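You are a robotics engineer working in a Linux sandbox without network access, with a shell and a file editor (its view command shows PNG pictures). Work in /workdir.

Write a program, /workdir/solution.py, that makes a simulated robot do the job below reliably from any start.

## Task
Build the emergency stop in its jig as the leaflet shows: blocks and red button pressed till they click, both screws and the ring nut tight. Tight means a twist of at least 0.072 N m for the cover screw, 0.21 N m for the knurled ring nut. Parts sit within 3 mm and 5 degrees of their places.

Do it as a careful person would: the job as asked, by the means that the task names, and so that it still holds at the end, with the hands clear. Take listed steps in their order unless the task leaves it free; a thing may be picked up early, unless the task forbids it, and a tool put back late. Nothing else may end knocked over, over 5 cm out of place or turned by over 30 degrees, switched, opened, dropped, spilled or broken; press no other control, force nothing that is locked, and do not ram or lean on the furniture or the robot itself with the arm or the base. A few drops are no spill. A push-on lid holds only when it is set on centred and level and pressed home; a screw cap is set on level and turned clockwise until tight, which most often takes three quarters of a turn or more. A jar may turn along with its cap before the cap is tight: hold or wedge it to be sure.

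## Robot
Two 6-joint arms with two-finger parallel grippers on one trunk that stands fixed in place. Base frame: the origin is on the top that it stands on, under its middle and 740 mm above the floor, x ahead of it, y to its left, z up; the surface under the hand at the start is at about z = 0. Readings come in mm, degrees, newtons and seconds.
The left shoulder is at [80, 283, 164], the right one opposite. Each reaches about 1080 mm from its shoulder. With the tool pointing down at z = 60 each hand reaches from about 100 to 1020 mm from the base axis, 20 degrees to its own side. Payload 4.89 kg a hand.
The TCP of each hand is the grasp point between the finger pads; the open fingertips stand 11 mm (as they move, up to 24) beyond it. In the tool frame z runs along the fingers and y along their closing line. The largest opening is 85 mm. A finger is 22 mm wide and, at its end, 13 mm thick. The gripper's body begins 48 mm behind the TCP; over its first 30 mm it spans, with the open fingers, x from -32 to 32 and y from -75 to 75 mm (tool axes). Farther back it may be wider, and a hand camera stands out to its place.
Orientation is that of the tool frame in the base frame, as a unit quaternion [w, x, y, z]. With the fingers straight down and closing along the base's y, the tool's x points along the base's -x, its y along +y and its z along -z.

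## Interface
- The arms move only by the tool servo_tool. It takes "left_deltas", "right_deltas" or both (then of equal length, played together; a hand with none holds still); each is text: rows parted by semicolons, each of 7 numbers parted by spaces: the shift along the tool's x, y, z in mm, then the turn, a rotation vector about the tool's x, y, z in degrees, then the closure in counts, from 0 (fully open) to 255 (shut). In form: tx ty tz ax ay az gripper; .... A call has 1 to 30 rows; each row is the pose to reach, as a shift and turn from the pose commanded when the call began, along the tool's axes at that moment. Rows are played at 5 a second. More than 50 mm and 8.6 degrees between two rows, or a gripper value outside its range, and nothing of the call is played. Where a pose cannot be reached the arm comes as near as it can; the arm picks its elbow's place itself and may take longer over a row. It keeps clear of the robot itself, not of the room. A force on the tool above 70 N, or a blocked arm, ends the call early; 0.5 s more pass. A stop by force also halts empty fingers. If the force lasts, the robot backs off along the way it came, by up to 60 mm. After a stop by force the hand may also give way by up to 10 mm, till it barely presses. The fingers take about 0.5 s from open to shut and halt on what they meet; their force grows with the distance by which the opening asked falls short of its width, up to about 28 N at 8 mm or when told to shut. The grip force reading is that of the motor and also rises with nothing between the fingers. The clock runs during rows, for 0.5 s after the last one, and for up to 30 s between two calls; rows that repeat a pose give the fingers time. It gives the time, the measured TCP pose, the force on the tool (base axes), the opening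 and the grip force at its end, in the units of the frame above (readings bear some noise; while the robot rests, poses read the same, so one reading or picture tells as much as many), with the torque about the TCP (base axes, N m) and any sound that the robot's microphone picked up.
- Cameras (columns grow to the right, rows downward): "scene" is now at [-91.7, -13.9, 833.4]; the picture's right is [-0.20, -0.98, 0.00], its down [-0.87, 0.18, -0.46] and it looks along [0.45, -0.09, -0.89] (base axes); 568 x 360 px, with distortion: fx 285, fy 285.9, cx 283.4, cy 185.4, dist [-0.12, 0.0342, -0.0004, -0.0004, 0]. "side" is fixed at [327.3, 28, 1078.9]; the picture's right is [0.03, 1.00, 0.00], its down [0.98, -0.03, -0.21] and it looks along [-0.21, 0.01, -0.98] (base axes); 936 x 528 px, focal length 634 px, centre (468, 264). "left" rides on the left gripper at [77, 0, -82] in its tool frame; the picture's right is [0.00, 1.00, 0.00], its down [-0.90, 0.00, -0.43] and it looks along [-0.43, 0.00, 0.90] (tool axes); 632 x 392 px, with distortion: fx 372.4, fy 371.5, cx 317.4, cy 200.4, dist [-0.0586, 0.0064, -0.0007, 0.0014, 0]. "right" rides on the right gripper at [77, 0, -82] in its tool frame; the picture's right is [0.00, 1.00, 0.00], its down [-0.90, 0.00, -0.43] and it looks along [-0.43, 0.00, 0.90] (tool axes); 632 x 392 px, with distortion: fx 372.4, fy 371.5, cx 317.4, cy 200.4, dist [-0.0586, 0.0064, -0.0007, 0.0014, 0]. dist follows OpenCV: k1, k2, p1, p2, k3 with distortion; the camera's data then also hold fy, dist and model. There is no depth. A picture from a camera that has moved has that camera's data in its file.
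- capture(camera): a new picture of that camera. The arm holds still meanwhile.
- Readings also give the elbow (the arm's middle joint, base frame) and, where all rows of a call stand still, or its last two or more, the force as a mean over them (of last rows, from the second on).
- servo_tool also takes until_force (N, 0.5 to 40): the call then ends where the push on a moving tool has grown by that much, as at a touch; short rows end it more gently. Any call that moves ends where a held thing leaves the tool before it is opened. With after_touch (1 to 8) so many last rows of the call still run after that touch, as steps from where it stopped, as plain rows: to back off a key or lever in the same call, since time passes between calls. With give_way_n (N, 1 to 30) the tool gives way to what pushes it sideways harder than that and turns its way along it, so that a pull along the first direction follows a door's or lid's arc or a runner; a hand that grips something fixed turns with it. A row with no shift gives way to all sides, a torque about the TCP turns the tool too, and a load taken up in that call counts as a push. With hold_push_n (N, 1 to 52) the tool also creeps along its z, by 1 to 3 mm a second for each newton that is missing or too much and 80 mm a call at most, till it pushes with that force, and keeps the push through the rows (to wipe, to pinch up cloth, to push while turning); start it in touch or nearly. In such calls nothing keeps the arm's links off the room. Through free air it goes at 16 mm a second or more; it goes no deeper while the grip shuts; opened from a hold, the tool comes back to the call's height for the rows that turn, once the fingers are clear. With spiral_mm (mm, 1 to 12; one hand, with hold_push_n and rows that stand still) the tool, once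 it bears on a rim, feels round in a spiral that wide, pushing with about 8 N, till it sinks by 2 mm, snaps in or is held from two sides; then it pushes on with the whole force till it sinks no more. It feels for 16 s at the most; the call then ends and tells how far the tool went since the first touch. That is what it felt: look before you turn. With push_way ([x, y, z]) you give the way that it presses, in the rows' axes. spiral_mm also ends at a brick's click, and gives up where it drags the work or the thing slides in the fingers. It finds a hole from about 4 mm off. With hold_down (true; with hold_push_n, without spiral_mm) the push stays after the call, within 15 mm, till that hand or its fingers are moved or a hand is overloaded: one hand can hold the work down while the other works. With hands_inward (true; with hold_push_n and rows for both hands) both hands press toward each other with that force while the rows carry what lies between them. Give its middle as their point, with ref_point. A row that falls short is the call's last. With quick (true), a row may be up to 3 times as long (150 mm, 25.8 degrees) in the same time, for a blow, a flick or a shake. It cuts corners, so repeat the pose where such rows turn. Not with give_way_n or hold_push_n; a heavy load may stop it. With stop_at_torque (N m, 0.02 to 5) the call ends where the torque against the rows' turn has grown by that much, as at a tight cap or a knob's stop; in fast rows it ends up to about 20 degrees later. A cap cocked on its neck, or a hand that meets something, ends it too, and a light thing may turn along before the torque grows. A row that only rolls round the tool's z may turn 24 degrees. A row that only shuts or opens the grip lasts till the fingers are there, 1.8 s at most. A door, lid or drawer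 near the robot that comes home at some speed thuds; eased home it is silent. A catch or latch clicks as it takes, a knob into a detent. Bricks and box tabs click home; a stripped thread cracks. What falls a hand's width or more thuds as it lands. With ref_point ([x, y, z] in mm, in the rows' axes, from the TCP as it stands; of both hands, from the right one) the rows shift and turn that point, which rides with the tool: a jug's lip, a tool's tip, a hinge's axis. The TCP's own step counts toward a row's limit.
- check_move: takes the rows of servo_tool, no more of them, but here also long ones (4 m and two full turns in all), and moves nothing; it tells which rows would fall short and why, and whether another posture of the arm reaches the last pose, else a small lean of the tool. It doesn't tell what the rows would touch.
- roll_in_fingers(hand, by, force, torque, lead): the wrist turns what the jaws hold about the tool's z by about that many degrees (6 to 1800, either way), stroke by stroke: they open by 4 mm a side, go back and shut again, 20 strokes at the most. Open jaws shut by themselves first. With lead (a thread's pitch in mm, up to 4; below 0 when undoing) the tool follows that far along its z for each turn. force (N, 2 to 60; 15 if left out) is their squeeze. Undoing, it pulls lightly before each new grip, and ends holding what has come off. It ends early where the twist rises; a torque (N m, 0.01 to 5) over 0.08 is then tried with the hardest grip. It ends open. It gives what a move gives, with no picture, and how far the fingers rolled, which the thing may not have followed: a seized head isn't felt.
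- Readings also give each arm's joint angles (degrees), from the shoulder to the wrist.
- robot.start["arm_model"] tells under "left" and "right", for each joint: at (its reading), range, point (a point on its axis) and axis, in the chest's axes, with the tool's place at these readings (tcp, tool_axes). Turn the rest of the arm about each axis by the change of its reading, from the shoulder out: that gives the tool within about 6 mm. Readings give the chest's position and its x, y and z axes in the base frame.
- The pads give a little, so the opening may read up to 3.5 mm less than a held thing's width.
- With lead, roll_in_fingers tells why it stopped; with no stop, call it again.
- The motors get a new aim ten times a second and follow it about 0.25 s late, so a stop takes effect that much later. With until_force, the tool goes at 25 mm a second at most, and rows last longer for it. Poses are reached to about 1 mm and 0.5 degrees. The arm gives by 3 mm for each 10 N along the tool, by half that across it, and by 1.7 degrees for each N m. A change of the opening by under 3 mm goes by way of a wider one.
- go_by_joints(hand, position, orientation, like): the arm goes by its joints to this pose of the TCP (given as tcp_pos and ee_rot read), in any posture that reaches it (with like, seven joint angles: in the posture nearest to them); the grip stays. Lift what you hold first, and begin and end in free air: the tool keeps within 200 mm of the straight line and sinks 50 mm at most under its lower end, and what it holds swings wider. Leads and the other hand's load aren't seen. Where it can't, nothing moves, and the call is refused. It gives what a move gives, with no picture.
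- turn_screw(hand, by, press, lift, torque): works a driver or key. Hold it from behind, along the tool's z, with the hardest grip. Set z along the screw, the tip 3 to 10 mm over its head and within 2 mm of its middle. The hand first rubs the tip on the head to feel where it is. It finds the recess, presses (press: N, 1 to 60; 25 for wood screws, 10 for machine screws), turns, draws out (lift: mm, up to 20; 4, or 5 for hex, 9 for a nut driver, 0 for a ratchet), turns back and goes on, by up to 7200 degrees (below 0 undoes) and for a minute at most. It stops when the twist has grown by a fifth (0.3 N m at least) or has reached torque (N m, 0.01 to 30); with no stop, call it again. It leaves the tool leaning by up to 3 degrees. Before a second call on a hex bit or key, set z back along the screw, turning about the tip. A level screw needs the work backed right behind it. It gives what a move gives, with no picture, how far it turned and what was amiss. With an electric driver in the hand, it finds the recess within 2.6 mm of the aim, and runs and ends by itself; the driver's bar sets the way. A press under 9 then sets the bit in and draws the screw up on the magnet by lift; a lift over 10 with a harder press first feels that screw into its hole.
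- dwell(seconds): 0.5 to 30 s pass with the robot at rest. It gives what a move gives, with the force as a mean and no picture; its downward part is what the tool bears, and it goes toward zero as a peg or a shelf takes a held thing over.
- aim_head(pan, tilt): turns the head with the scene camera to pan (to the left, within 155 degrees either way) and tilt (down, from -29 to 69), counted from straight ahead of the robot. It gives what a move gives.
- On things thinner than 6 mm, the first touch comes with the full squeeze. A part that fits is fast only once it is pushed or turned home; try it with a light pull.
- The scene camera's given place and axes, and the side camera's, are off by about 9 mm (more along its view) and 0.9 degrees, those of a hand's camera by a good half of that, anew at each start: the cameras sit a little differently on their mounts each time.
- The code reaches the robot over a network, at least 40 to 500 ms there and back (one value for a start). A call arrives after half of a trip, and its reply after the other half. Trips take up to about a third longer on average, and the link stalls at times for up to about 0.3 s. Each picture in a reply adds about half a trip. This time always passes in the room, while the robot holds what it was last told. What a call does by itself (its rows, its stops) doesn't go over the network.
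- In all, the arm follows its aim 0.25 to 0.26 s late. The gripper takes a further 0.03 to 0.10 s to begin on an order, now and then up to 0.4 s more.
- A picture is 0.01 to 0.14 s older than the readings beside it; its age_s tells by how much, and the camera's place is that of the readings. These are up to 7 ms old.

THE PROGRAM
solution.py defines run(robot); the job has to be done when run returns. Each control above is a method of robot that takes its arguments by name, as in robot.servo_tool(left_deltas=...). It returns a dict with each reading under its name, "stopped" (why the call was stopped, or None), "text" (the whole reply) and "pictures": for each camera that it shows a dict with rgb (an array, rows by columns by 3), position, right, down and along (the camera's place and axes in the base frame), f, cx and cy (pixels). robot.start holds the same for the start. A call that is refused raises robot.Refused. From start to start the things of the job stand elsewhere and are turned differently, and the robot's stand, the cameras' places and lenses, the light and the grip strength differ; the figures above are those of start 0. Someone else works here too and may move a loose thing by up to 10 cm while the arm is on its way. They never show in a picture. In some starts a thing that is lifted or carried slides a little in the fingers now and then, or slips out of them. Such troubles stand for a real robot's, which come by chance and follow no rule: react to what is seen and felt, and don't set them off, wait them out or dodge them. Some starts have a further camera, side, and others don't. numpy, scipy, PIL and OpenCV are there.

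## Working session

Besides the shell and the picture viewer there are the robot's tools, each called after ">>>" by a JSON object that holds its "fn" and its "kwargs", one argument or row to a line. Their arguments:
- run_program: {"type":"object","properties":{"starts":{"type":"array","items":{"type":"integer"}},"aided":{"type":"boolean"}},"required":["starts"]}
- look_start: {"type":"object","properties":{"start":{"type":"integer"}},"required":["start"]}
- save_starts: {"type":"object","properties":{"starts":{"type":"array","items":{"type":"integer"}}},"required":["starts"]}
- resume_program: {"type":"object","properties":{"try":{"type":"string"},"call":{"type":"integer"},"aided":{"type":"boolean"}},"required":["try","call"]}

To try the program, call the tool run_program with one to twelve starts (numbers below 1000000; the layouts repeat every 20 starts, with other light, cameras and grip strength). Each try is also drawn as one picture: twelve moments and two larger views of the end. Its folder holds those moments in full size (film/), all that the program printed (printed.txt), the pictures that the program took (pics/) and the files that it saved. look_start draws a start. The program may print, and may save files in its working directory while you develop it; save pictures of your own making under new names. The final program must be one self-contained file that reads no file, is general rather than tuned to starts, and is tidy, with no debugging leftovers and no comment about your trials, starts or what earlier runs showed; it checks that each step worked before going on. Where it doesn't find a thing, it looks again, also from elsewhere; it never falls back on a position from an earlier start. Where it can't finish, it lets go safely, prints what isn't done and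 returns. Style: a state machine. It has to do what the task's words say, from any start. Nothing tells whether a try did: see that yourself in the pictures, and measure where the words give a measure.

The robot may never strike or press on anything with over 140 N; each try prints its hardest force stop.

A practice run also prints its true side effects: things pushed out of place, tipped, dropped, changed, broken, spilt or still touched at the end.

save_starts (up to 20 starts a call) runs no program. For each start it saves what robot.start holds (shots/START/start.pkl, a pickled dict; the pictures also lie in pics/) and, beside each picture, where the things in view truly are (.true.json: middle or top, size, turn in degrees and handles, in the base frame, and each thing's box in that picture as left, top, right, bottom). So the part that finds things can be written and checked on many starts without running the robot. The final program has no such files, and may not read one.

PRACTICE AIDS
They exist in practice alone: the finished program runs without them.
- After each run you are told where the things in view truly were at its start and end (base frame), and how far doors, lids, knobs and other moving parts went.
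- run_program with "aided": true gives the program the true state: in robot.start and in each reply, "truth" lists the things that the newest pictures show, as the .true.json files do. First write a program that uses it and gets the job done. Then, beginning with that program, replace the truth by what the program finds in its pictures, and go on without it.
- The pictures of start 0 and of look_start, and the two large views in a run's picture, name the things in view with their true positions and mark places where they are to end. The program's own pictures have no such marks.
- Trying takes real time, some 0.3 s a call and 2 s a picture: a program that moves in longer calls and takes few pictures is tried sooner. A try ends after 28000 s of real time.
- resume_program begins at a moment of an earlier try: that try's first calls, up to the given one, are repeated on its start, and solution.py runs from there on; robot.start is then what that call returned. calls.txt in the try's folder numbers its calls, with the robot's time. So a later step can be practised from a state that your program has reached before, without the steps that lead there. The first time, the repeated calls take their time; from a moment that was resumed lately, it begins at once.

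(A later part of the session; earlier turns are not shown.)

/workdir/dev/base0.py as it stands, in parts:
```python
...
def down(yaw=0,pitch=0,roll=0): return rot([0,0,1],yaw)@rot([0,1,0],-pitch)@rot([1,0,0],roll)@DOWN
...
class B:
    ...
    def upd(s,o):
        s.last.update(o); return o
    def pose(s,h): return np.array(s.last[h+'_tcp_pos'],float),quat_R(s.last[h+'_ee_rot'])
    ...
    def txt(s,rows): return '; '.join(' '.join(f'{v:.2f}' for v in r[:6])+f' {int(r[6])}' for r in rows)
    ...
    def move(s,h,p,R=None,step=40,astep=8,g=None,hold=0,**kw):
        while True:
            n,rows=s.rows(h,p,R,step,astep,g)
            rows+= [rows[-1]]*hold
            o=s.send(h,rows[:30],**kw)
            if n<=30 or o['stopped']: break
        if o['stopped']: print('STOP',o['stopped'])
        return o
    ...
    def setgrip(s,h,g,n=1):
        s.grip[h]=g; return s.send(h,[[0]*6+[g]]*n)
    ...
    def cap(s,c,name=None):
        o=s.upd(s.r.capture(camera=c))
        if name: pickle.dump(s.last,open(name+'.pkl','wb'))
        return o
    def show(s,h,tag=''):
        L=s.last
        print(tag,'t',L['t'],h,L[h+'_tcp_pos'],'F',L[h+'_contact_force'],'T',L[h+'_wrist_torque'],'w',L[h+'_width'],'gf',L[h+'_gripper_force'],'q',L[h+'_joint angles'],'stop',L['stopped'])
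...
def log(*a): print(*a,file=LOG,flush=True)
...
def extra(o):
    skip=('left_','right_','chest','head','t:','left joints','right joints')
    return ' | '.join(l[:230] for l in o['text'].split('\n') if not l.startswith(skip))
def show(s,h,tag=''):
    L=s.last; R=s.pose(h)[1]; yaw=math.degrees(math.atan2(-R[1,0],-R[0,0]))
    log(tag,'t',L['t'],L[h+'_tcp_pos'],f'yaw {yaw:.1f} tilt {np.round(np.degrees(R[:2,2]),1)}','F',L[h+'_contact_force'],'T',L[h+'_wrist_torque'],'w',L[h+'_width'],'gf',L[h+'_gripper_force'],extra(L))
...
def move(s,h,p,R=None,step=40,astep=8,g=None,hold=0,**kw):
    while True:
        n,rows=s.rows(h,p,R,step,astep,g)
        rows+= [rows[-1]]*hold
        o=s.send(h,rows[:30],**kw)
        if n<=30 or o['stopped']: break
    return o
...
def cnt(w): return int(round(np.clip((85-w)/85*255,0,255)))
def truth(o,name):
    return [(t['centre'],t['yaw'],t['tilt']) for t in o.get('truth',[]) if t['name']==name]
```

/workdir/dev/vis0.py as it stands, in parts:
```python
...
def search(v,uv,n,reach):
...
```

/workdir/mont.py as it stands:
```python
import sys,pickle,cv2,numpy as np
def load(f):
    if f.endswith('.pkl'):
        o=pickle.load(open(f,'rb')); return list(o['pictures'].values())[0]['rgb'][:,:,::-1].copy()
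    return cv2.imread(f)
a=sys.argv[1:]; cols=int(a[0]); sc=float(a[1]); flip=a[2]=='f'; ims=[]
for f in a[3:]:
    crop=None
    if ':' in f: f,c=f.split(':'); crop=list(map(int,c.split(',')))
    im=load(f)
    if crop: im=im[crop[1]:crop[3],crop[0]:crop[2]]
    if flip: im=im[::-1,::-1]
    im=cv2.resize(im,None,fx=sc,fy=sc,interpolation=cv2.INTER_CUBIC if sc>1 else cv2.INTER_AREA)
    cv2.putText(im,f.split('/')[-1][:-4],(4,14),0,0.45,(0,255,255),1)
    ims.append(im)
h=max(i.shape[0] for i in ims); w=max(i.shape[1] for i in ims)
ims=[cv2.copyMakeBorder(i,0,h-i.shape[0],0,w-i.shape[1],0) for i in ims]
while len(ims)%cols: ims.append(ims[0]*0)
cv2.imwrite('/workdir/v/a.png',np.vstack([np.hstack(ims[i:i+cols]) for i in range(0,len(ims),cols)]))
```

>>> {"fn": "run_program", "kwargs": {
  "starts": [6]
}}

```text
start 6: the program ran to its end; ended at 132 s after 122 calls; force stops 0; side effects: none; picture: runs/007_start6/film.png
truly, at the start (base frame, mm): switch cover middle [268.0, 245.0, 25.0], turned 172.0 degrees; legend ring middle [158.0, -165.0, 44.0], turned -90.0 degrees; contact block middle [226.0, 78.0, 21.0], turned -53.0 degrees; contact block middle [278.0, 158.0, 21.0], turned 64.0 degrees; terminal block middle [302.0, -1.0, 20.0], turned -77.0 degrees; knurled ring nut middle [157.0, -239.0, 36.0], turned 103.0 degrees; mushroom button middle [95.0, -245.0, 38.0], turned 90.0 degrees; leaflet middle [514.0, 145.0, 133.0], turned -77.0 degrees; cross screwdriver middle [253.0, -224.0, 15.0], turned -110.0 degrees; switch case middle [130.0, 49.0, 20.0], turned -90.0 degrees
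truly, at the end (base frame, mm): switch cover middle [268.0, 245.0, 25.0], turned 172.0 degrees; legend ring middle [158.0, -165.0, 44.0], turned -90.0 degrees; contact block middle [226.0, 78.0, 21.0], turned -53.0 degrees; contact block middle [278.0, 158.0, 21.0], turned 64.0 degrees; terminal block middle [302.0, -1.0, 20.0], turned -77.0 degrees; knurled ring nut middle [157.0, -239.0, 36.0], turned 103.0 degrees; mushroom button middle [95.0, -245.0, 38.0], turned 90.0 degrees; switch case middle [130.0, 49.0, 20.0], turned -90.0 degrees; cross screwdriver middle [253.0, -224.0, 15.0], turned -110.0 degrees; leaflet middle [514.0, 145.0, 133.0], turned -77.0 degrees
```

```bash
cd /workdir; python3 - <<'E'
import pickle,numpy as np
from scipy.spatial.transform import Rotation as Rot
rec=pickle.load(open('runs/007_start6/rec.pkl','rb'))
f=lambda v:' '.join(f'{x:5.1f}' for x in v)
L=[]
for tag,(pc,Rc),(p,R),q in rec:
    if tag in('rnd',): continue
    L.append(f"{tag:4s} {f(pc-[150,50,110])} |{f(p-pc)} |{f(Rot.from_matrix(R@Rc.T).as_rotvec(degrees=True))}")
n=(len(L)+1)//2
for a,b in zip(L[:n],L[n:]+['']): print(a,'  ##',b)
E
```

```text
     306.0  80.0 290.0 | -0.5   1.3  -0.3 |  0.0  -0.1   0.0   ## ax2    0.0   0.0   2.4 |  0.2   0.3   0.2 |  0.0   0.0   0.0
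     327.0 -345.0 290.0 | -0.8  -0.5   1.1 |  0.0  -0.1   0.0   ## ax2    0.0   0.0   2.7 |  0.2   0.3  -0.1 |  0.0   0.0   0.0
     300.0 400.0 310.0 | -0.7   3.0   0.0 | -0.3  -0.1   0.0   ## ax2    0.0   0.0   3.0 |  0.1   0.3   0.4 |  0.0   0.0   0.0
     150.0 -50.0  90.0 | -0.8  -0.2  -0.7 | -0.3   0.0   0.0   ## ax2    0.0   0.0   2.7 |  0.1   0.3   0.7 |  0.0   0.0   0.0
       0.0   0.0   0.0 | -2.3  -1.9  -0.6 | -0.1  -0.2  -0.1   ## ax2    0.0   0.0   2.4 |  0.0   0.3   0.2 |  0.0   0.0   0.0
ax0    0.0   0.0   0.0 | -1.8  -1.8  -0.1 |  0.0   0.0   0.0   ## ax2    0.0   0.0   2.1 |  0.1   0.5  -0.8 |  0.0   0.0   0.0
ax0    0.3   0.0   0.0 | -0.9  -1.5  -0.3 |  0.0   0.0   0.0   ## ax2    0.0   0.0   1.8 |  0.0   0.4  -0.5 |  0.0   0.0   0.0
ax0    0.6   0.0   0.0 | -1.5  -0.6  -0.2 |  0.0   0.0   0.0   ## ax2    0.0   0.0   1.5 | -0.1   0.4  -1.2 |  0.0   0.0   0.0
ax0    0.9   0.0   0.0 | -0.8  -0.5  -0.2 |  0.0   0.0   0.0   ## ax2    0.0   0.0   1.2 | -0.1   0.3  -0.9 |  0.0   0.0   0.0
ax0    1.2   0.0   0.0 |  0.4  -0.2  -0.3 |  0.0   0.0   0.0   ## ax2    0.0   0.0   0.9 | -0.1   0.3  -0.6 |  0.0   0.0   0.0
ax0    1.5   0.0   0.0 |  0.1  -0.2  -0.3 |  0.0   0.0   0.0   ## ax2    0.0   0.0   0.6 | -0.1   0.3  -0.3 |  0.0   0.0   0.0
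ax0    1.8   0.0   0.0 | -0.2  -0.2  -0.3 |  0.0   0.0   0.0   ## ax2    0.0   0.0   0.3 | -0.2   0.3   0.0 |  0.0   0.0   0.0
ax0    2.1   0.0   0.0 |  0.6  -0.1  -0.3 |  0.0   0.0   0.0   ## ax2    0.0   0.0   0.0 |  0.1   0.4  -0.7 |  0.0   0.0   0.0
ax0    2.4   0.0   0.0 |  0.3   0.0  -0.3 |  0.0   0.0   0.0   ## up     0.0   0.0  10.0 | -0.2  -0.1   0.2 |  0.0   0.0   0.0
ax0    2.7   0.0   0.0 |  0.0   0.0  -0.3 |  0.0   0.0   0.0   ## dn     0.0   0.0   0.0 | -0.1   0.2  -0.5 |  0.0   0.0   0.0
ax0    3.0   0.0   0.0 |  0.0   0.2  -0.3 |  0.0   0.0   0.0   ## wait   0.0   0.0   0.0 | -0.2   0.1  -0.5 |  0.0   0.0   0.0
ax0    2.7   0.0   0.0 |  0.2   0.2  -0.2 |  0.0   0.0   0.0   ## up     0.0   0.0  10.0 | -0.3  -0.3  -0.9 |  0.0   0.0   0.0
ax0    2.4   0.0   0.0 |  0.5   0.2  -0.3 |  0.0   0.0   0.0   ## dn     0.0   0.0   0.0 | -0.1   0.1   0.0 |  0.0   0.0   0.0
ax0    2.1   0.0   0.0 | -0.3   1.0  -0.3 |  0.0   0.0   0.0   ## wait   0.0   0.0   0.0 | -0.2   0.0  -0.1 |  0.0   0.0   0.0
ax0    1.8   0.0   0.0 | -1.1   0.9  -0.3 |  0.0   0.0   0.0   ## up     0.0   0.0  10.0 |  0.7  -0.1  -0.8 |  0.0   0.0   0.0
ax0    1.5   0.0   0.0 | -0.7   0.9  -0.3 |  0.0   0.0   0.0   ## dn     0.0   0.0   0.0 |  0.9   0.0  -0.4 |  0.0   0.0   0.0
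ax0    1.2   0.0   0.0 | -0.4   0.9  -0.3 |  0.0   0.0   0.0   ## wait   0.0   0.0   0.0 |  0.9  -0.1  -0.4 |  0.0   0.0   0.0
ax0    0.9   0.0   0.0 | -0.1   0.9  -0.3 |  0.0   0.0   0.0   ## up     0.0   0.0  10.0 |  0.4   0.7  -0.6 |  0.0   0.0   0.0
ax0    0.6   0.0   0.0 |  0.2   0.9  -0.3 |  0.0   0.0   0.0   ## dn     0.0   0.0   0.0 |  0.8   0.4  -0.9 |  0.0   0.0   0.0
ax0    0.3   0.0   0.0 | -0.4   0.5  -0.3 |  0.0   0.0   0.0   ## wait   0.0   0.0   0.0 |  0.7   0.3  -0.9 |  0.0   0.0   0.0
ax0    0.0   0.0   0.0 |  0.0   0.5  -0.3 |  0.0   0.0   0.0   ## up     0.0   0.0  10.0 |  0.3  -0.1  -0.7 |  0.0   0.0   0.0
ax1    0.0   0.0   0.0 |  0.0   0.5  -0.3 |  0.0   0.0   0.0   ## dn     0.0   0.0   0.0 |  0.3   0.3  -0.3 |  0.0   0.0   0.0
ax1    0.0   0.3   0.0 |  0.0   0.2  -0.3 |  0.0   0.0   0.0   ## wait   0.0   0.0   0.0 |  0.2   0.1  -0.4 |  0.0   0.0   0.0
ax1    0.0   0.6   0.0 | -0.2   1.0  -0.4 |  0.0   0.0   0.0   ## up     0.0   0.0  10.0 | -0.6   0.6  -1.4 |  0.0   0.0   0.0
ax1    0.0   0.9   0.0 | -0.2   0.7  -0.3 |  0.0   0.0   0.0   ## dn     0.0   0.0   0.0 | -0.4   0.2  -1.6 |  0.0   0.0   0.0
ax1    0.0   1.2   0.0 | -0.2   0.4  -0.4 |  0.0   0.0   0.0   ## wait   0.0   0.0   0.0 | -0.5   0.1  -1.6 |  0.0   0.0   0.0
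ax1    0.0   1.5   0.0 | -0.2   0.1  -0.4 |  0.0   0.0   0.0   ## up     0.0   0.0  10.0 |  0.0   0.7  -1.0 |  0.0   0.0   0.0
ax1    0.0   1.8   0.0 | -0.2  -0.2  -0.4 |  0.0   0.0   0.0   ## dns    0.0   0.0   0.0 | -0.5   0.6   0.1 |  0.0   0.0   0.0
ax1    0.0   2.1   0.0 | -0.2  -0.5  -0.4 |  0.0   0.0   0.0   ## up     0.0   0.0  10.0 | -0.5  -0.2   0.7 |  0.0   0.0   0.0
ax1    0.0   2.4   0.0 |  0.2  -0.1  -0.4 |  0.0   0.0   0.0   ## dns    0.0   0.0   0.0 |  0.1   0.1   0.4 |  0.0   0.0   0.0
ax1    0.0   2.7   0.0 |  0.1  -0.4  -0.4 |  0.0   0.0   0.0   ## up     0.0   0.0  10.0 | -0.2  -0.5   1.5 |  0.1  -0.1   0.0
ax1    0.0   3.0   0.0 | -0.1   0.1  -0.4 |  0.0   0.0   0.0   ## dns    0.0   0.0   0.0 |  0.0   0.8   0.2 |  0.0   0.0   0.0
ax1    0.0   2.7   0.0 |  0.0   0.4  -0.4 |  0.0   0.0   0.0   ## up     0.0   0.0  10.0 |  0.8  -0.1  -0.3 |  0.0   0.2   0.0
ax1    0.0   2.4   0.0 |  0.0   0.7  -0.4 |  0.0   0.0   0.0   ## dns    0.0   0.0   0.0 |  0.6   0.9   0.2 |  0.0   0.0   0.0
ax1    0.0   2.1   0.0 |  0.4   0.3  -0.4 |  0.0   0.0   0.0   ## up     0.0   0.0  10.0 | -0.2  -0.2  -0.2 |  0.0   0.2   0.0
ax1    0.0   1.8   0.0 |  0.3   0.5  -0.5 |  0.0   0.0   0.0   ## dns    0.0   0.0   0.0 | -0.2   0.4   0.3 |  0.0   0.0   0.0
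ax1    0.0   1.5   0.0 |  0.3   0.9  -0.5 |  0.0   0.0   0.0   ## up     0.0   0.0  10.0 | -0.5  -1.7   0.6 |  0.0   0.2   0.0
ax1    0.0   1.2   0.0 |  0.3   1.1  -0.5 |  0.0   0.0   0.0   ## dns    0.0   0.0   0.0 | -0.5   0.7   0.1 |  0.0   0.0   0.0
ax1    0.0   0.9   0.0 |  0.1   0.4  -0.4 |  0.0   0.0   0.0   ## up     0.0   0.0  10.0 | -0.5  -0.6  -0.4 |  0.2  -0.0   0.0
ax1    0.0   0.6   0.0 |  0.1   0.7  -0.5 |  0.0   0.0   0.0   ## dns    0.0   0.0   0.0 |  0.0   0.8  -0.6 |  0.0   0.0   0.0
ax1    0.0   0.3   0.0 | -0.2   0.2  -0.4 |  0.0   0.0   0.0   ## up     0.0   0.0  10.0 | -0.5  -0.4  -0.5 | -0.1  -0.1   0.0
ax1    0.0   0.0   0.0 | -0.1   0.5  -0.5 |  0.0   0.0   0.0   ## dns    0.0   0.0   0.0 |  0.8   0.2  -0.1 |  0.0   0.0   0.0
ax2    0.0   0.0   0.0 | -0.1   0.5  -0.5 |  0.0   0.0   0.0   ## up     0.0   0.0  10.0 |  0.1   0.7   0.3 |  0.0   0.0   0.0
ax2    0.0   0.0   0.3 | -0.1   0.5  -0.8 |  0.0   0.0   0.0   ## dns    0.0   0.0   0.0 | -0.4   0.6  -0.1 |  0.0   0.0   0.0
ax2    0.0   0.0   0.6 |  0.0  -0.5  -0.3 |  0.0   0.0   0.0   ## up     0.0   0.0  10.0 |  0.3  -0.2   0.3 |  0.0   0.2   0.0
ax2    0.0   0.0   0.9 |  0.0  -0.4  -0.6 |  0.0   0.0   0.0   ## dns    0.0   0.0   0.0 |  0.1   0.7   0.1 |  0.0   0.0   0.0
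ax2    0.0   0.0   1.2 | -0.2   0.3  -0.7 |  0.0   0.0   0.0   ## up     0.0   0.0  10.0 | -0.4  -1.0   0.8 |  0.0   0.2   0.0
ax2    0.0   0.0   1.5 | -0.1   0.3  -1.0 |  0.0   0.0   0.0   ## dns    0.0   0.0   0.0 | -0.8   0.6   1.2 |  0.0   0.0   0.0
ax2    0.0   0.0   1.8 |  0.0   0.3  -0.2 |  0.0   0.0   0.0   ## up     0.0   0.0  10.0 |  0.1   0.5   0.5 |  0.0   0.0   0.0
ax2    0.0   0.0   2.1 |  0.0   0.3  -0.5 |  0.0   0.0   0.0   ## dns    0.0   0.0   0.0 |  0.3   0.5   0.2 |  0.0   0.0   0.0
```

```bash
cd /workdir; cat >> dev/base0.py <<'E'
def cmdpose(s,h):
    if not hasattr(s,'C'): s.C={}; s.P={}
    if h not in s.C: s.C[h]=s.pose(h); s.P[h]=1.
    return s.C[h]
def rows(s,h,p,R,step=40,astep=8,g=None):
    p0,R0=cmdpose(s,h)
    if R is None: R=R0
    if g is not None: s.grip[h]=g
    d=R0.T@(np.array(p,float)-p0); rv=Rot.from_matrix(R0.T@R).as_rotvec(degrees=True)
    n=max(1,math.ceil(np.linalg.norm(d)/step),math.ceil(np.linalg.norm(rv)/astep))
    return n,[list(d*(i+1)/n)+list(rv*(i+1)/n)+[s.grip[h]] for i in range(n)]
def reset(s,h):
    cmdpose(s,h); p,R=s.pose(h); F=np.array(s.last[h+'_contact_force']); Ft=R.T@F
    s.C[h]=(p-R@(Ft*[.15,.15,.3])*(np.linalg.norm(F)>2),R); s.P[h]=2.
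def send(s,h,rows,**kw):
    p0,R0=cmdpose(s,h)
    o=s.upd(s.r.servo_tool(**{h+'_deltas':s.txt(rows)},**kw))
    if o['stopped'] or 'hold_push_n' in kw: reset(s,h); return o
    r=np.array(rows[-1]); p=p0+R0@r[:3]; R=R0@Rot.from_rotvec(r[3:6],degrees=True).as_matrix()
    s.P[h]+=.02+(np.linalg.norm(r[:3])/200)**2
    if np.linalg.norm(o[h+'_contact_force'])<2:
        K=s.P[h]/(s.P[h]+1); s.P[h]*=1-K; pm,Rm=s.pose(h); p=p+K*(pm-p); R=Rot.from_rotvec(K*Rot.from_matrix(Rm@R.T).as_rotvec()).as_matrix()@R
    s.C[h]=(p,R); return o
def fine(s,h,p,R,tol=.35,verbose=False,**kw):
    s.move(h,p,R,**kw); E=[]; p=np.array(p,float); q=p.copy()
    for i in range(8):
        e=s.pose(h)[0]-p; E.append(round(float(np.linalg.norm(e[:2])),2))
        if E[-1]<tol: break
        q[:2]-=.5*e[:2]; s.move(h,q,R)
    if verbose: log('fine',E)
    return q
def rel(s,h,d,**kw): return s.move(h,cmdpose(s,h)[0]+d,**kw)
B.rows=rows; B.send=send; B.fine=fine; B.rel=rel
E
cat > dev/x1.py <<'E'
def run(robot):
    b=B(robot); h='right'; b.grip[h]=cnt(50)
    R=down(171.6-180); x,y=267.9,244.5
    b.move(h,[200,100,140],down(45),g=cnt(78)); b.move(h,[x,y,100],R); b.fine(h,[x,y,65],R,verbose=True); b.move(h,[x,y,33],R); b.show(h)
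    b.setgrip(h,255,2); b.show(h,'grip'); b.move(h,[x,y,110],R); b.show(h,'lift'); b.cap(h,'cov1')
    R=down(90); b.move(h,[130.1,49.9,110],R); q=b.fine(h,[130.1,49.9,92],R,verbose=True); b.cap(h,'cov2')
    b.move(h,[q[0],q[1],55],R,step=2,until_force=6); b.show(h,'touch')
    for i in range(3): b.send(h,[[0,0,1,0,0,0,255]]*2); b.show(h)
    b.setgrip(h,cnt(75),2); b.rel(h,[0,0,70]); o=b.cap(h,'cov3'); log(truth(o,'switch cover'))
    R=down(180); b.move(h,[150,-150,130],R,g=cnt(20)); b.move(h,[90,-150,110],R); b.fine(h,[90,-150,80],R,verbose=True); b.cap(h,'s0'); b.fine(h,[90,-150,64],R,verbose=True)
    b.setgrip(h,255,2); b.show(h,'grip'); b.cap(h,'s1'); b.move(h,[90,-150,100],R,step=8); b.move(h,[120,-140,140],R);b.show(h,'lift'); b.cap(h,'s2')
    b.move(h,[130.1,98.9,135],R); q=b.fine(h,[130.1,98.9,126],R,verbose=True); b.cap(h,'s3')
    b.move(h,[q[0],q[1],95],R,step=2,until_force=2.5); b.show(h,'touch'); b.cap(h,'s4')
E
cat dev/base0.py dev/x1.py > solution.py
```

```text
(no output)
```

>>> {"fn": "resume_program", "kwargs": {
  "try": "006_start6",
  "call": 165,
  "aided": true
}}

```text
start 6: the program ran to its end; ended at 247 s after 59 calls; force stops 0; side effects: sb screw1 is still touched; picture: runs/008_start6/film.png
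truly, at the start (base frame, mm): switch cover middle [268.0, 245.0, 25.0], turned 172.0 degrees; legend ring middle [158.0, -165.0, 44.0], turned -90.0 degrees; contact block middle [226.0, 78.0, 21.0], turned -53.0 degrees; contact block middle [278.0, 158.0, 21.0], turned 64.0 degrees; terminal block middle [302.0, -1.0, 20.0], turned -77.0 degrees; knurled ring nut middle [157.0, -239.0, 36.0], turned 103.0 degrees; mushroom button middle [95.0, -245.0, 38.0], turned 90.0 degrees; leaflet middle [514.0, 145.0, 133.0], turned -77.0 degrees; cross screwdriver middle [253.0, -224.0, 15.0], turned -110.0 degrees; switch case middle [130.0, 49.0, 20.0], turned -90.0 degrees
truly, at the end (base frame, mm): switch cover middle [268.0, 245.0, 25.0], turned 172.0 degrees; legend ring middle [158.0, -165.0, 44.0], turned -90.0 degrees; contact block middle [130.0, 59.0, 31.0], turned -90.0 degrees; contact block middle [130.0, 41.0, 31.0], turned 90.0 degrees; terminal block middle [130.0, 19.0, 30.0], turned -90.0 degrees; cover screw middle [131.0, 99.0, 59.0], turned 90.0 degrees; knurled ring nut middle [157.0, -239.0, 36.0], turned 103.0 degrees; mushroom button middle [95.0, -245.0, 38.0], turned 90.0 degrees; switch case middle [130.0, 49.0, 20.0], turned -90.0 degrees; cross screwdriver middle [253.0, -224.0, 15.0], turned -110.0 degrees; leaflet middle [514.0, 145.0, 133.0], turned -77.0 degrees
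```

```bash
cd /workdir; R=$(ls -d runs/* | tail -1); echo $R; cut -c1-250 $R/log.txt; python3 mont.py 3 0.9 n $R/cov1.pkl $R/cov3.pkl $R/s1.pkl $R/s2.pkl $R/s3.pkl $R/s4.pkl
```

```text
runs/008_start6
fine [36.0, 36.0, 36.0, 36.0, 36.0, 36.0, 36.0, 36.0]
 t 193.1 [222.8, 119.4, 63.1] yaw 0.5 tilt [0.1 0.1] F [0.1, -0.3, 0.3] T [0.01, 0.0, 0.0] w 78.0 gf 0.1 
grip t 194.8 [223.1, 119.7, 63.4] yaw 0.5 tilt [0.1 0. ] F [-0.2, -0.5, 0.1] T [0.01, -0.02, 0.01] w 0.0 gf 24.1 
lift t 196.1 [243.4, 189.7, 125.8] yaw -4.4 tilt [-0.2 -0.1] F [0.0, -0.2, -0.3] T [-0.05, 0.01, 0.01] w 0.0 gf 23.8 
fine [17.79, 1.39, 2.12, 2.94, 3.04, 3.03, 1.2, 1.2]
touch t 211.2 [130.5, 51.1, 75.9] yaw 90.2 tilt [-0.1 -0.2] F [0.0, -0.1, 1.2] T [0.03, 0.04, -0.05] w 0.0 gf 20.9 stopped in row 11 (right hand): the force on the tool changed by as much as was asked; the commanded pose now lies on the row's line, a
 t 212.3 [130.1, 50.6, 75.9] yaw 90.2 tilt [ 0.  -0.2] F [1.0, 0.1, 2.3] T [0.01, -0.04, -0.01] w 0.0 gf 21.2 
 t 213.4 [130.1, 50.7, 75.8] yaw 90.2 tilt [ 0.  -0.2] F [-0.6, -2.1, 5.0] T [-0.06, 0.02, -0.03] w 0.0 gf 20.7 
 t 214.6 [130.2, 50.7, 75.8] yaw 90.2 tilt [-0.1 -0.2] F [-1.4, -1.9, 8.7] T [-0.06, 0.05, 0.0] w 0.0 gf 21.0 
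[([268.0, 245.0, 25.0], 172.0, 0)]
fine [1.75, 1.12, 0.45, 0.41, 1.25, 1.25, 0.45, 0.64]
fine [0.4, 0.28]
grip t 234.1 [90.8, -150.3, 64.3] yaw -179.5 tilt [0. 0.] F [-0.5, -1.0, -0.6] T [0.0, 0.01, 0.01] w 9.0 gf 31.4 
lift t 237.2 [119.8, -139.7, 140.6] yaw -179.9 tilt [0. 0.] F [0.6, 0.7, -0.6] T [-0.03, -0.02, -0.01] w 9.0 gf 30.8 
fine [0.81, 0.94, 0.22]
touch t 246.5 [131.0, 99.2, 95.6] yaw -179.5 tilt [-0.1  0.1] F [-0.1, -0.6, 0.9] T [0.01, -0.01, -0.01] w 9.0 gf 31.1 
```

View /workdir/v/a.png

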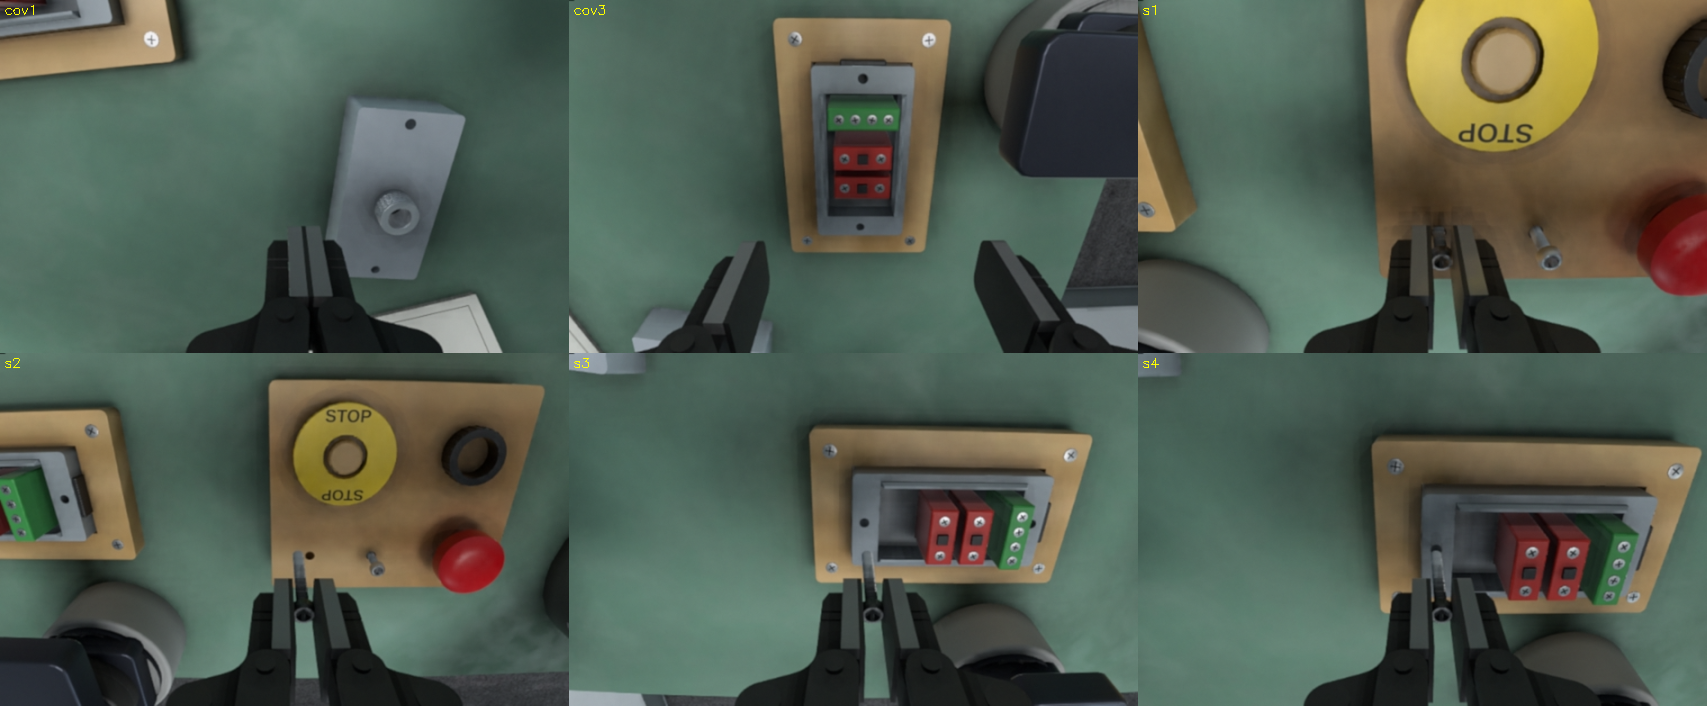

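```bash
cd /workdir; cat >> dev/base0.py <<'E'
_upd=B.upd
def upd(s,o):
    _upd(s,o)
    if 'short' in o['text']: log('!!',extra(o))
    return o
B.upd=upd
E
python3 - <<'E'
s=open('/workdir/dev/x1.py').read()
s=s.replace("    R=down(171.6-180)","    b.move('left',[330,620,520],down(30))\n    R=down(171.6-180)")
open('/workdir/dev/x1.py','w').write(s)
E
cat dev/base0.py dev/x1.py > solution.py
```

```text
(no output)
```

>>> {"fn": "resume_program", "kwargs": {
  "try": "006_start6",
  "call": 165,
  "aided": true
}}

```text
start 6: the program ran to its end; ended at 252 s after 65 calls; force stops 0; side effects: sb screw1 is still touched; picture: runs/009_start6/film.png
truly, at the start (base frame, mm): switch cover middle [268.0, 245.0, 25.0], turned 172.0 degrees; legend ring middle [158.0, -165.0, 44.0], turned -90.0 degrees; contact block middle [226.0, 78.0, 21.0], turned -53.0 degrees; contact block middle [278.0, 158.0, 21.0], turned 64.0 degrees; terminal block middle [302.0, -1.0, 20.0], turned -77.0 degrees; knurled ring nut middle [157.0, -239.0, 36.0], turned 103.0 degrees; mushroom button middle [95.0, -245.0, 38.0], turned 90.0 degrees; leaflet middle [514.0, 145.0, 133.0], turned -77.0 degrees; cross screwdriver middle [253.0, -224.0, 15.0], turned -110.0 degrees; switch case middle [130.0, 49.0, 20.0], turned -90.0 degrees
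truly, at the end (base frame, mm): switch cover middle [268.0, 245.0, 25.0], turned 172.0 degrees; legend ring middle [158.0, -165.0, 44.0], turned -90.0 degrees; contact block middle [130.0, 59.0, 31.0], turned -90.0 degrees; contact block middle [130.0, 41.0, 31.0], turned 90.0 degrees; terminal block middle [130.0, 19.0, 30.0], turned -90.0 degrees; cover screw middle [130.0, 99.0, 58.0], turned 90.0 degrees; knurled ring nut middle [157.0, -239.0, 36.0], turned 103.0 degrees; mushroom button middle [95.0, -245.0, 38.0], turned 90.0 degrees; switch case middle [130.0, 49.0, 20.0], turned -90.0 degrees; cross screwdriver middle [253.0, -224.0, 15.0], turned -110.0 degrees; leaflet middle [514.0, 145.0, 133.0], turned -77.0 degrees
```

```bash
cd /workdir; R=$(ls -d runs/* | tail -1); echo $R; cut -c1-250 $R/log.txt | head -30; tail -1 $R/calls.txt
```

```text
runs/009_start6
!! right hand out of reach, approached as far as the arm can: row 6 (row 6: the arm would meet the other arm; short by 4.0 mm and 1.0 degrees)
!! right hand out of reach, approached as far as the arm can: row 1 (row 1: the arm would meet the other arm; short by 18.0 mm and 2.0 degrees)
!! right hand out of reach, approached as far as the arm can: row 1 (row 1: the arm would meet the other arm; short by 29.0 mm and 3.0 degrees)
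!! right hand out of reach, approached as far as the arm can: row 1 (row 1: the arm would meet the other arm; short by 28.0 mm and 3.0 degrees)
!! right hand out of reach, approached as far as the arm can: row 1 (row 1: the arm would meet the other arm; short by 29.0 mm and 2.0 degrees)
!! right hand out of reach, approached as far as the arm can: row 1 (row 1: the arm would meet the other arm; short by 30.0 mm and 2.0 degrees)
!! right hand out of reach, approached as far as the arm can: row 1 (row 1: the arm would meet the other arm; short by 32.0 mm and 2.0 degrees)
!! right hand out of reach, approached as far as the arm can: row 1 (row 1: the arm would meet the other arm; short by 34.0 mm and 2.0 degrees)
!! right hand out of reach, approached as far as the arm can: row 1 (row 1: the arm would meet the other arm; short by 38.0 mm and 2.0 degrees)
!! right hand out of reach, approached as far as the arm can: row 1 (row 1: the arm would meet the other arm; short by 39.0 mm and 2.0 degrees)
fine [27.08, 26.99, 26.99, 26.99, 26.99, 26.99, 26.99, 26.99]
 t 194.9 [233.7, 143.5, 65.6] yaw -1.3 tilt [ 0.2 -0. ] F [0.1, -0.4, 0.6] T [-0.01, -0.02, 0.02] w 78.1 gf 0.0 
grip t 196.4 [233.8, 144.0, 65.6] yaw -1.1 tilt [-0.1 -0.1] F [0.5, -1.3, -0.1] T [0.03, 0.02, 0.03] w 0.0 gf 25.1 
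lift t 197.6 [246.9, 191.3, 128.7] yaw -4.8 tilt [-0.  -0.1] F [0.1, 0.0, -0.2] T [-0.04, 0.01, 0.0] w 0.0 gf 25.0 
fine [16.71, 2.21, 2.19, 3.47, 3.32, 1.8, 1.46, 1.3]
touch t 212.6 [129.3, 50.2, 76.0] yaw 89.8 tilt [ 0.2 -0. ] F [0.2, 0.1, 0.6] T [0.0, 0.02, 0.02] w 0.0 gf 20.9 stopped in row 10 (right hand): the force on the tool changed by as much as was asked; the commanded pose now lies on the row's line, as f
 t 213.7 [129.0, 50.3, 76.0] yaw 89.8 tilt [ 0.2 -0. ] F [1.1, 0.6, 3.1] T [-0.02, -0.06, -0.02] w 0.0 gf 20.6 
 t 214.8 [129.1, 50.3, 75.9] yaw 89.8 tilt [ 0.2 -0. ] F [-0.7, -2.4, 5.5] T [-0.05, -0.02, 0.02] w 0.0 gf 21.0 
 t 215.9 [129.2, 50.4, 75.9] yaw 89.8 tilt [ 0.2 -0. ] F [-1.0, -2.6, 8.0] T [-0.03, -0.01, 0.03] w 0.0 gf 21.1 
[([268.0, 245.0, 25.0], 172.0, 0)]
fine [1.44, 0.54, 0.58, 1.12, 0.94, 1.03, 0.7, 0.7]
fine [0.45, 0.45, 0.72, 0.64, 0.4, 0.4, 0.4, 0.4]
grip t 241.4 [90.0, -149.6, 64.1] yaw -179.9 tilt [0.3 0. ] F [0.4, 0.2, -0.1] T [0.02, 0.04, 0.02] w 8.7 gf 30.6 
lift t 244.5 [119.2, -138.9, 140.2] yaw -179.9 tilt [0.2 0. ] F [-0.2, 0.1, 0.3] T [0.01, 0.0, 0.0] w 8.7 gf 31.0 
fine [0.32]
touch t 251.7 [130.3, 98.9, 95.3] yaw -179.9 tilt [-0.3 -0. ] F [-0.4, 0.2, -0.5] T [-0.03, 0.0, 0.0] w 8.7 gf 31.2 
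230 251.9 s capture
```

```bash
cd /workdir; mkdir -p src; cat > src/a_head.py <<'E'
"""Builds an emergency stop in its jig with a two-armed robot.

The job is a state machine (class Job) that follows the leaflet: two contact
blocks, the terminal block, the cover, two screws, the legend ring, the ring
nut and the red button.  Lengths are in mm, angles in degrees, forces in N.
"""
import itertools
import math
import re
from dataclasses import dataclass, field

import cv2
import numpy as np
from scipy.ndimage import gaussian_filter1d
from scipy.spatial.transform import Rotation


class Failed(Exception):
    """A step did not work."""


class Blocked(Failed):
    """The arm has no clear way to a pose."""


# ---------------------------------------------------------------- geometry

UP = np.array([0.0, 0.0, 1.0])


def vec(*values):
    return np.array(values, float)


def unit(v):
    return v / np.maximum(np.linalg.norm(v, axis=-1, keepdims=True), 1e-9)


def wrap(angle, period=360.0):
    return (angle + period / 2) % period - period / 2


def turn(rotvec):
    return Rotation.from_rotvec(rotvec, degrees=True).as_matrix()


def rotvec_of(matrix):
    return Rotation.from_matrix(matrix).as_rotvec(degrees=True)


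@dataclass
class Pose:
    """A rigid placement: axes R (columns) and origin p."""
    p: np.ndarray
    R: np.ndarray

    def __matmul__(self, other):
        return Pose(self.p + self.R @ other.p, self.R @ other.R)

    def inv(self):
        return Pose(-self.R.T @ self.p, self.R.T)

    def apply(self, points):
        return np.asarray(points, float) @ self.R.T + self.p

    def shifted(self, shift):
        return Pose(self.p + shift, self.R)

    def raised(self, height):
        return self.shifted(height * UP)

    @property
    def yaw(self):
        return math.degrees(math.atan2(self.R[1, 0], self.R[0, 0]))

    @property
    def tilt(self):
        return math.degrees(math.acos(np.clip(self.R[2, 2], -1, 1)))


def upright(x=0.0, y=0.0, z=0.0, yaw=0.0):
    return Pose(vec(x, y, z), turn([0, 0, yaw]))


def pointing_down(p, yaw=0.0, lean=0.0):
    """A tool pose; lean > 0 swings the fingertips away from the camera."""
    axes = turn([0, 0, yaw]) @ turn([0, -lean, 0]) @ np.diag([-1.0, 1.0, -1.0])
    return Pose(np.array(p, float), axes)

E
cat > src/c_kin.py <<'E'

# ------------------------------------------------- arm model and obstacles

SIDE = {"left": 1, "right": -1}
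OTHER = {"left": "right", "right": "left"}
UPPER_ARM, FOREARM, WRIST_STEP, TOOL_LENGTH = 425.0, 392.0, 100.0, 242.0
UPPER_ARM_OFFSET, FOREARM_OFFSET, WRIST_OFFSET = 138.0, 7.0, 134.0
ROLL_LIMIT = 172.0
ROOM = (vec(-300, -745, -5), vec(715, 745, 1300))


def beads(a, b, radius, count):
    """Spheres along a link; a and b may hold one point for each pose."""
    share = np.linspace(0, 1, count)[:, None]
    a, b = np.asarray(a, float)[..., None, :], np.asarray(b, float)[..., None, :]
    return a + (b - a) * share, np.full(count, float(radius))


def join(chains):
    return (np.concatenate([c[0] for c in chains], axis=-2),
            np.concatenate([c[1] for c in chains]))


def fingertip(opening):
    """How far the fingertips stand beyond the TCP."""
    return float(np.interp(opening, [0, 20, 42, 58, 72, 85], [24, 24.2, 22.3, 19.5, 15.8, 11]))


def gripper_spheres(opening):
    """The gripper with its camera as spheres in the tool frame."""
    tip, pad = fingertip(opening), opening / 2
    chains = [beads([0, 0, -140], [0, 0, -95], 40, 3), beads([0, 0, -70], [0, 0, -70], 30, 1),
              beads([40, 0, -110], [79, 0, -92], 19, 3), beads([-42, 0, -102], [-42, 0, -82], 20, 2)]
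    for s in (1, -1):
        chains += [beads([0, s * 30, -68], [0, s * 58, -74], 20, 3),
                   beads([0, s * 60, -58], [0, s * 62, -44], 17, 2),
                   beads([0, s * (pad + 17), tip - 42], [0, s * (pad + 24), tip - 52], 15, 2)]
        for x in (5, -5):
            chains.append(beads([x, s * (pad + 6), tip - 6], [x, s * (pad + 7), tip - 30], 7, 4))
    return join(chains)


def gap(a, b):
    """Least distance between two sets of spheres, for each pose."""
    d = a[0][..., :, None, :] - b[0][..., None, :, :]
    d = np.sqrt(np.einsum("...k,...k->...", d, d)) - a[1][:, None] - b[1]
    return d.min(axis=(-1, -2))


@dataclass
class Box:
    """An obstacle: pose of its middle, half sizes, radius of its upright edges."""
    pose: Pose
    half: np.ndarray
    rounding: float = 0.0

    def gap(self, spheres):
        q = np.abs((spheres[0] - self.pose.p) @ self.pose.R) - self.half
        q[..., :2] += self.rounding
        flat = (np.linalg.norm(np.maximum(q[..., :2], 0), axis=-1)
                + np.minimum(q[..., :2].max(-1), 0) - self.rounding)
        d = np.stack([flat, q[..., 2]], axis=-1)
        d = np.linalg.norm(np.maximum(d, 0), axis=-1) + np.minimum(d.max(-1), 0)
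        return (d - spheres[1]).min(-1)


MAST = join([beads([0, 0, 20], [0, 0, 60], 50, 2), beads([0, 0, 100], [-160, 0, 780], 30, 24),
             beads([-150, 0, 850], [-150, 0, 850], 130, 1)])
MAST_BAR = Box(upright(-30, 0, 103), vec(109, 25, 10))


class Skeleton:
    """One arm with its elbow up, for a row of tool poses (p: n x 3, R: n x 3 x 3)."""

    def __init__(self, hand, base, p, R):
        s, z_tool = SIDE[hand], R[:, :, 2]
        self.base, self.p, self.R = base, p, R
        self.wrist3 = p - TOOL_LENGTH * z_tool
        d = self.wrist3 - base
        radius = np.hypot(d[:, 0], d[:, 1])
        heading = np.arctan2(d[:, 1], d[:, 0]) + s * np.arcsin(np.minimum(WRIST_OFFSET / radius, 1))
        ahead = np.c_[np.cos(heading), np.sin(heading), 0 * heading]
        self.aside = s * np.c_[np.sin(heading), -np.cos(heading), 0 * heading]
        step = unit(s * np.cross(self.aside, z_tool))
        self.wrist2 = self.wrist3 - WRIST_STEP * step
        self.wrist1 = self.wrist2 - WRIST_OFFSET * self.aside
        out, up = ((self.wrist1 - base) * ahead).sum(1), self.wrist1[:, 2] - base[2]
        span = np.clip(np.hypot(out, up), 40, UPPER_ARM + FOREARM)
        shoulder = np.arctan2(out, up) - np.arccos(np.clip(
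            (span**2 + UPPER_ARM**2 - FOREARM**2) / (2 * span * UPPER_ARM), -1, 1))
        self.elbow = base + UPPER_ARM * (np.sin(shoulder)[:, None] * ahead + np.cos(shoulder)[:, None] * UP)
        self.heading = np.degrees(heading)
        self.roll = np.degrees(np.arctan2((np.cross(step, R[:, :, 0]) * z_tool).sum(1),
                                          -(step * R[:, :, 0]).sum(1)))
        self.reachable = ((radius > WRIST_OFFSET + 25) & (span > 135) & (span < 805)
                          & (np.degrees(shoulder) > -90) & (np.abs(self.roll) < ROLL_LIMIT)
                          & (np.abs(self.heading) < 160) & (np.abs((self.aside * z_tool).sum(1)) < 0.9))

    def spheres(self, tool):
        """Groups of spheres: column and upper arm, forearm, wrist, gripper."""
        side, base, z_tool = self.aside, np.broadcast_to(self.base, self.p.shape), self.R[:, :, 2]
        upper = join([beads(base - 120 * UP, base + 15 * UP, 62, 4),
                      beads(base + 50 * side, base + 152 * side, 62, 4),
                      beads(base + UPPER_ARM_OFFSET * side, self.elbow + UPPER_ARM_OFFSET * side, 52, 11)])
        fore = join([beads(self.elbow + 25 * side, self.elbow + 148 * side, 58, 4),
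                     beads(self.elbow + FOREARM_OFFSET * side, self.wrist1 + FOREARM_OFFSET * side, 41, 12),
                     beads(self.wrist1 - 14 * side, self.wrist1 + 50 * side, 42, 3)])
        step = unit(self.wrist3 - self.wrist2)
        wrist = join([beads(self.wrist2 - 50 * side, self.wrist2, 42, 2),
                      beads(self.wrist2 - 12 * step, self.wrist3, 42, 4),
                      beads(self.wrist3 - 20 * z_tool, self.wrist3 + 75 * z_tool, 42, 4)])
        gripper = (self.p[:, None] + tool[0] @ self.R.transpose(0, 2, 1), tool[1])
        return upper, fore, wrist, gripper

E
cat > dev/x1.py <<'E'
import re
def run(robot):
    b=B(robot); h='right'; rng=np.random.default_rng(1); rec=[]
    b.move('left',[456,130,400]); b.move('right',[477,-295,400])
    for park in([380,300,560],[330,50,650]):
        b.move('left',park,down(0)); b.move(h,[330,-150,200],down(90),g=cnt(50),hold=2)
        for i in range(130):
            c=np.array([[60,420],[60,420],[60,-420],[0,0]][i%4]); z=rng.choice([35,50,65,90,120,200]); yaw=rng.uniform(-60,170)
            a=math.radians([rng.uniform(-110,-10),rng.uniform(-110,-10),rng.uniform(20,100),rng.uniform(-100,100)][i%4]); u=np.array([math.cos(a),math.sin(a)])
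            r0=[370,370,290,230][i%4]; st=[9,9,6,7][i%4]
            P=[np.r_[c+u*(r0-st*k),z] for k in range(29)]; P=[np.r_[250,P[0][1],z+30]]+P
            p0,R0=cmdpose(b,h); R=down(yaw); rv=Rot.from_matrix(R0.T@R).as_rotvec(degrees=True)
            t=robot.check_move(right_deltas=b.txt([list(R0.T@(q-p0))+list(rv)+[cnt(50)] for q in P]))['text']
            rec.append((P,R,t,b.pose('left')))
    pickle.dump(rec,open('rec.pkl','wb'))
E
cat dev/base0.py dev/x1.py > solution.py
```

```text
(no output)
```

>>> {"fn": "run_program", "kwargs": {
  "starts": [6]
}}

```text
start 6: the program ran to its end; ended at 64 s after 266 calls; force stops 0; side effects: none; picture: runs/010_start6/film.png
truly, at the start (base frame, mm): switch cover middle [268.0, 245.0, 25.0], turned 172.0 degrees; legend ring middle [158.0, -165.0, 44.0], turned -90.0 degrees; contact block middle [226.0, 78.0, 21.0], turned -53.0 degrees; contact block middle [278.0, 158.0, 21.0], turned 64.0 degrees; terminal block middle [302.0, -1.0, 20.0], turned -77.0 degrees; knurled ring nut middle [157.0, -239.0, 36.0], turned 103.0 degrees; mushroom button middle [95.0, -245.0, 38.0], turned 90.0 degrees; leaflet middle [514.0, 145.0, 133.0], turned -77.0 degrees; cross screwdriver middle [253.0, -224.0, 15.0], turned -110.0 degrees; switch case middle [130.0, 49.0, 20.0], turned -90.0 degrees
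truly, at the end (base frame, mm): switch cover middle [268.0, 245.0, 25.0], turned 172.0 degrees; legend ring middle [158.0, -165.0, 44.0], turned -90.0 degrees; contact block middle [226.0, 78.0, 21.0], turned -53.0 degrees; contact block middle [278.0, 158.0, 21.0], turned 64.0 degrees; terminal block middle [302.0, -1.0, 20.0], turned -77.0 degrees; knurled ring nut middle [157.0, -239.0, 36.0], turned 103.0 degrees; mushroom button middle [95.0, -245.0, 38.0], turned 90.0 degrees; cross screwdriver middle [253.0, -224.0, 15.0], turned -110.0 degrees; switch case middle [130.0, 49.0, 20.0], turned -90.0 degrees; leaflet middle [514.0, 145.0, 133.0], turned -77.0 degrees
```

```bash
cd /workdir; cat > t.py <<'E'
exec(open('src/a_head.py').read()+open('src/c_kin.py').read())
import pickle,glob,collections
np.set_printoptions(precision=1,suppress=True,linewidth=150)
BASE={'left':vec(60,420,164),'right':vec(60,-420,164)}
o=pickle.load(open('runs/004_start6/gr0.pkl','rb'))
for h in BASE:
    q=o[h+'_ee_rot']; s=Skeleton(h,BASE[h],np.array([o[h+'_tcp_pos']]),Rotation.from_quat(q[1:]+q[:1]).as_matrix()[None]); print(h,s.heading,s.roll,s.elbow,o[h+'_joint angles'],o[h+'_elbow'])
rec=pickle.load(open(sorted(glob.glob('runs/*/rec.pkl'))[-1],'rb'))
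out=collections.defaultdict(list)
for i,(P,R,t,(pl,Rl)) in enumerate(rec):
    m=re.search(r'\(row (\d+): (.*?); short by ([\d.]+)',t)
    if not m: out['none'].append(0); continue
    k=int(m[1])-1
    if k<2: continue
    L=join(Skeleton('left',BASE['left'],pl[None],Rl[None]).spheres(gripper_spheres(85)))
    s=Skeleton('right',BASE['right'],np.array([P[k]]),R[None]); up,fo,wr,gr=s.spheres(gripper_spheres(50))
    g={'L-fore':gap(fo,L),'L-wrist':gap(wr,L),'L-grip':gap(gr,L),'own-wrist':gap(wr,up),'own-grip':gap(gr,up),'M-fore':gap(fo,MAST),'M-wrist':gap(wr,MAST),'M-grip':gap(gr,MAST),'M-up':gap(up,MAST)}
    n=min(g,key=lambda k:g[k][0]); out[(m[2],n,bool(s.reachable[0]))].append(g[n][0])
for k,v in sorted(out.items(),key=str): print(k,len(v),np.percentile(v,[0,25,50,75,90,100]))
E
python3 t.py
```

```text
left [-15.9] [-63.4] [[-129.1  473.9  540.8]] [15.9, -27.5, 0.0, 123.3, 117.0, 38.0, -63.5] [-126.6, 466.4, 541.0]
right [18.5] [71.7] [[-122.5 -480.9  543. ]] [18.4, -27.0, 0.0, 124.4, 97.7, 90.2, -71.7] [-125.0, -474.2, 545.1]
none 4 [0. 0. 0. 0. 0. 0.]
("the arm would meet the robot's body", 'L-grip', True) 5 [12.1 18.8 22.2 23.  23.5 23.8]
("the arm would meet the robot's body", 'M-grip', True) 41 [-33.2 -17.8 -15.  -10.   -3.6  -0.5]
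("the arm would meet the robot's body", 'own-grip', False) 1 [11.2 11.2 11.2 11.2 11.2 11.2]
("the arm would meet the robot's body", 'own-grip', True) 44 [-8.   5.6 16.8 22.8 35.2 42.7]
("the arm would meet the robot's body", 'own-wrist', True) 14 [40.  41.1 41.1 41.1 42.7 43.5]
('joint 6 at its end (1 is at the shoulder)', 'own-grip', False) 3 [23.8 32.6 41.4 58.6 68.9 75.8]
('joint 6 at its end (1 is at the shoulder)', 'own-wrist', False) 1 [51.3 51.3 51.3 51.3 51.3 51.3]
('the arm would meet the other arm', 'L-grip', True) 83 [-15.3   0.9   9.8  16.9  21.6  25.8]
('the arm would meet the other arm', 'L-wrist', True) 15 [-3.3  2.3 15.1 26.2 28.7 33.9]
```

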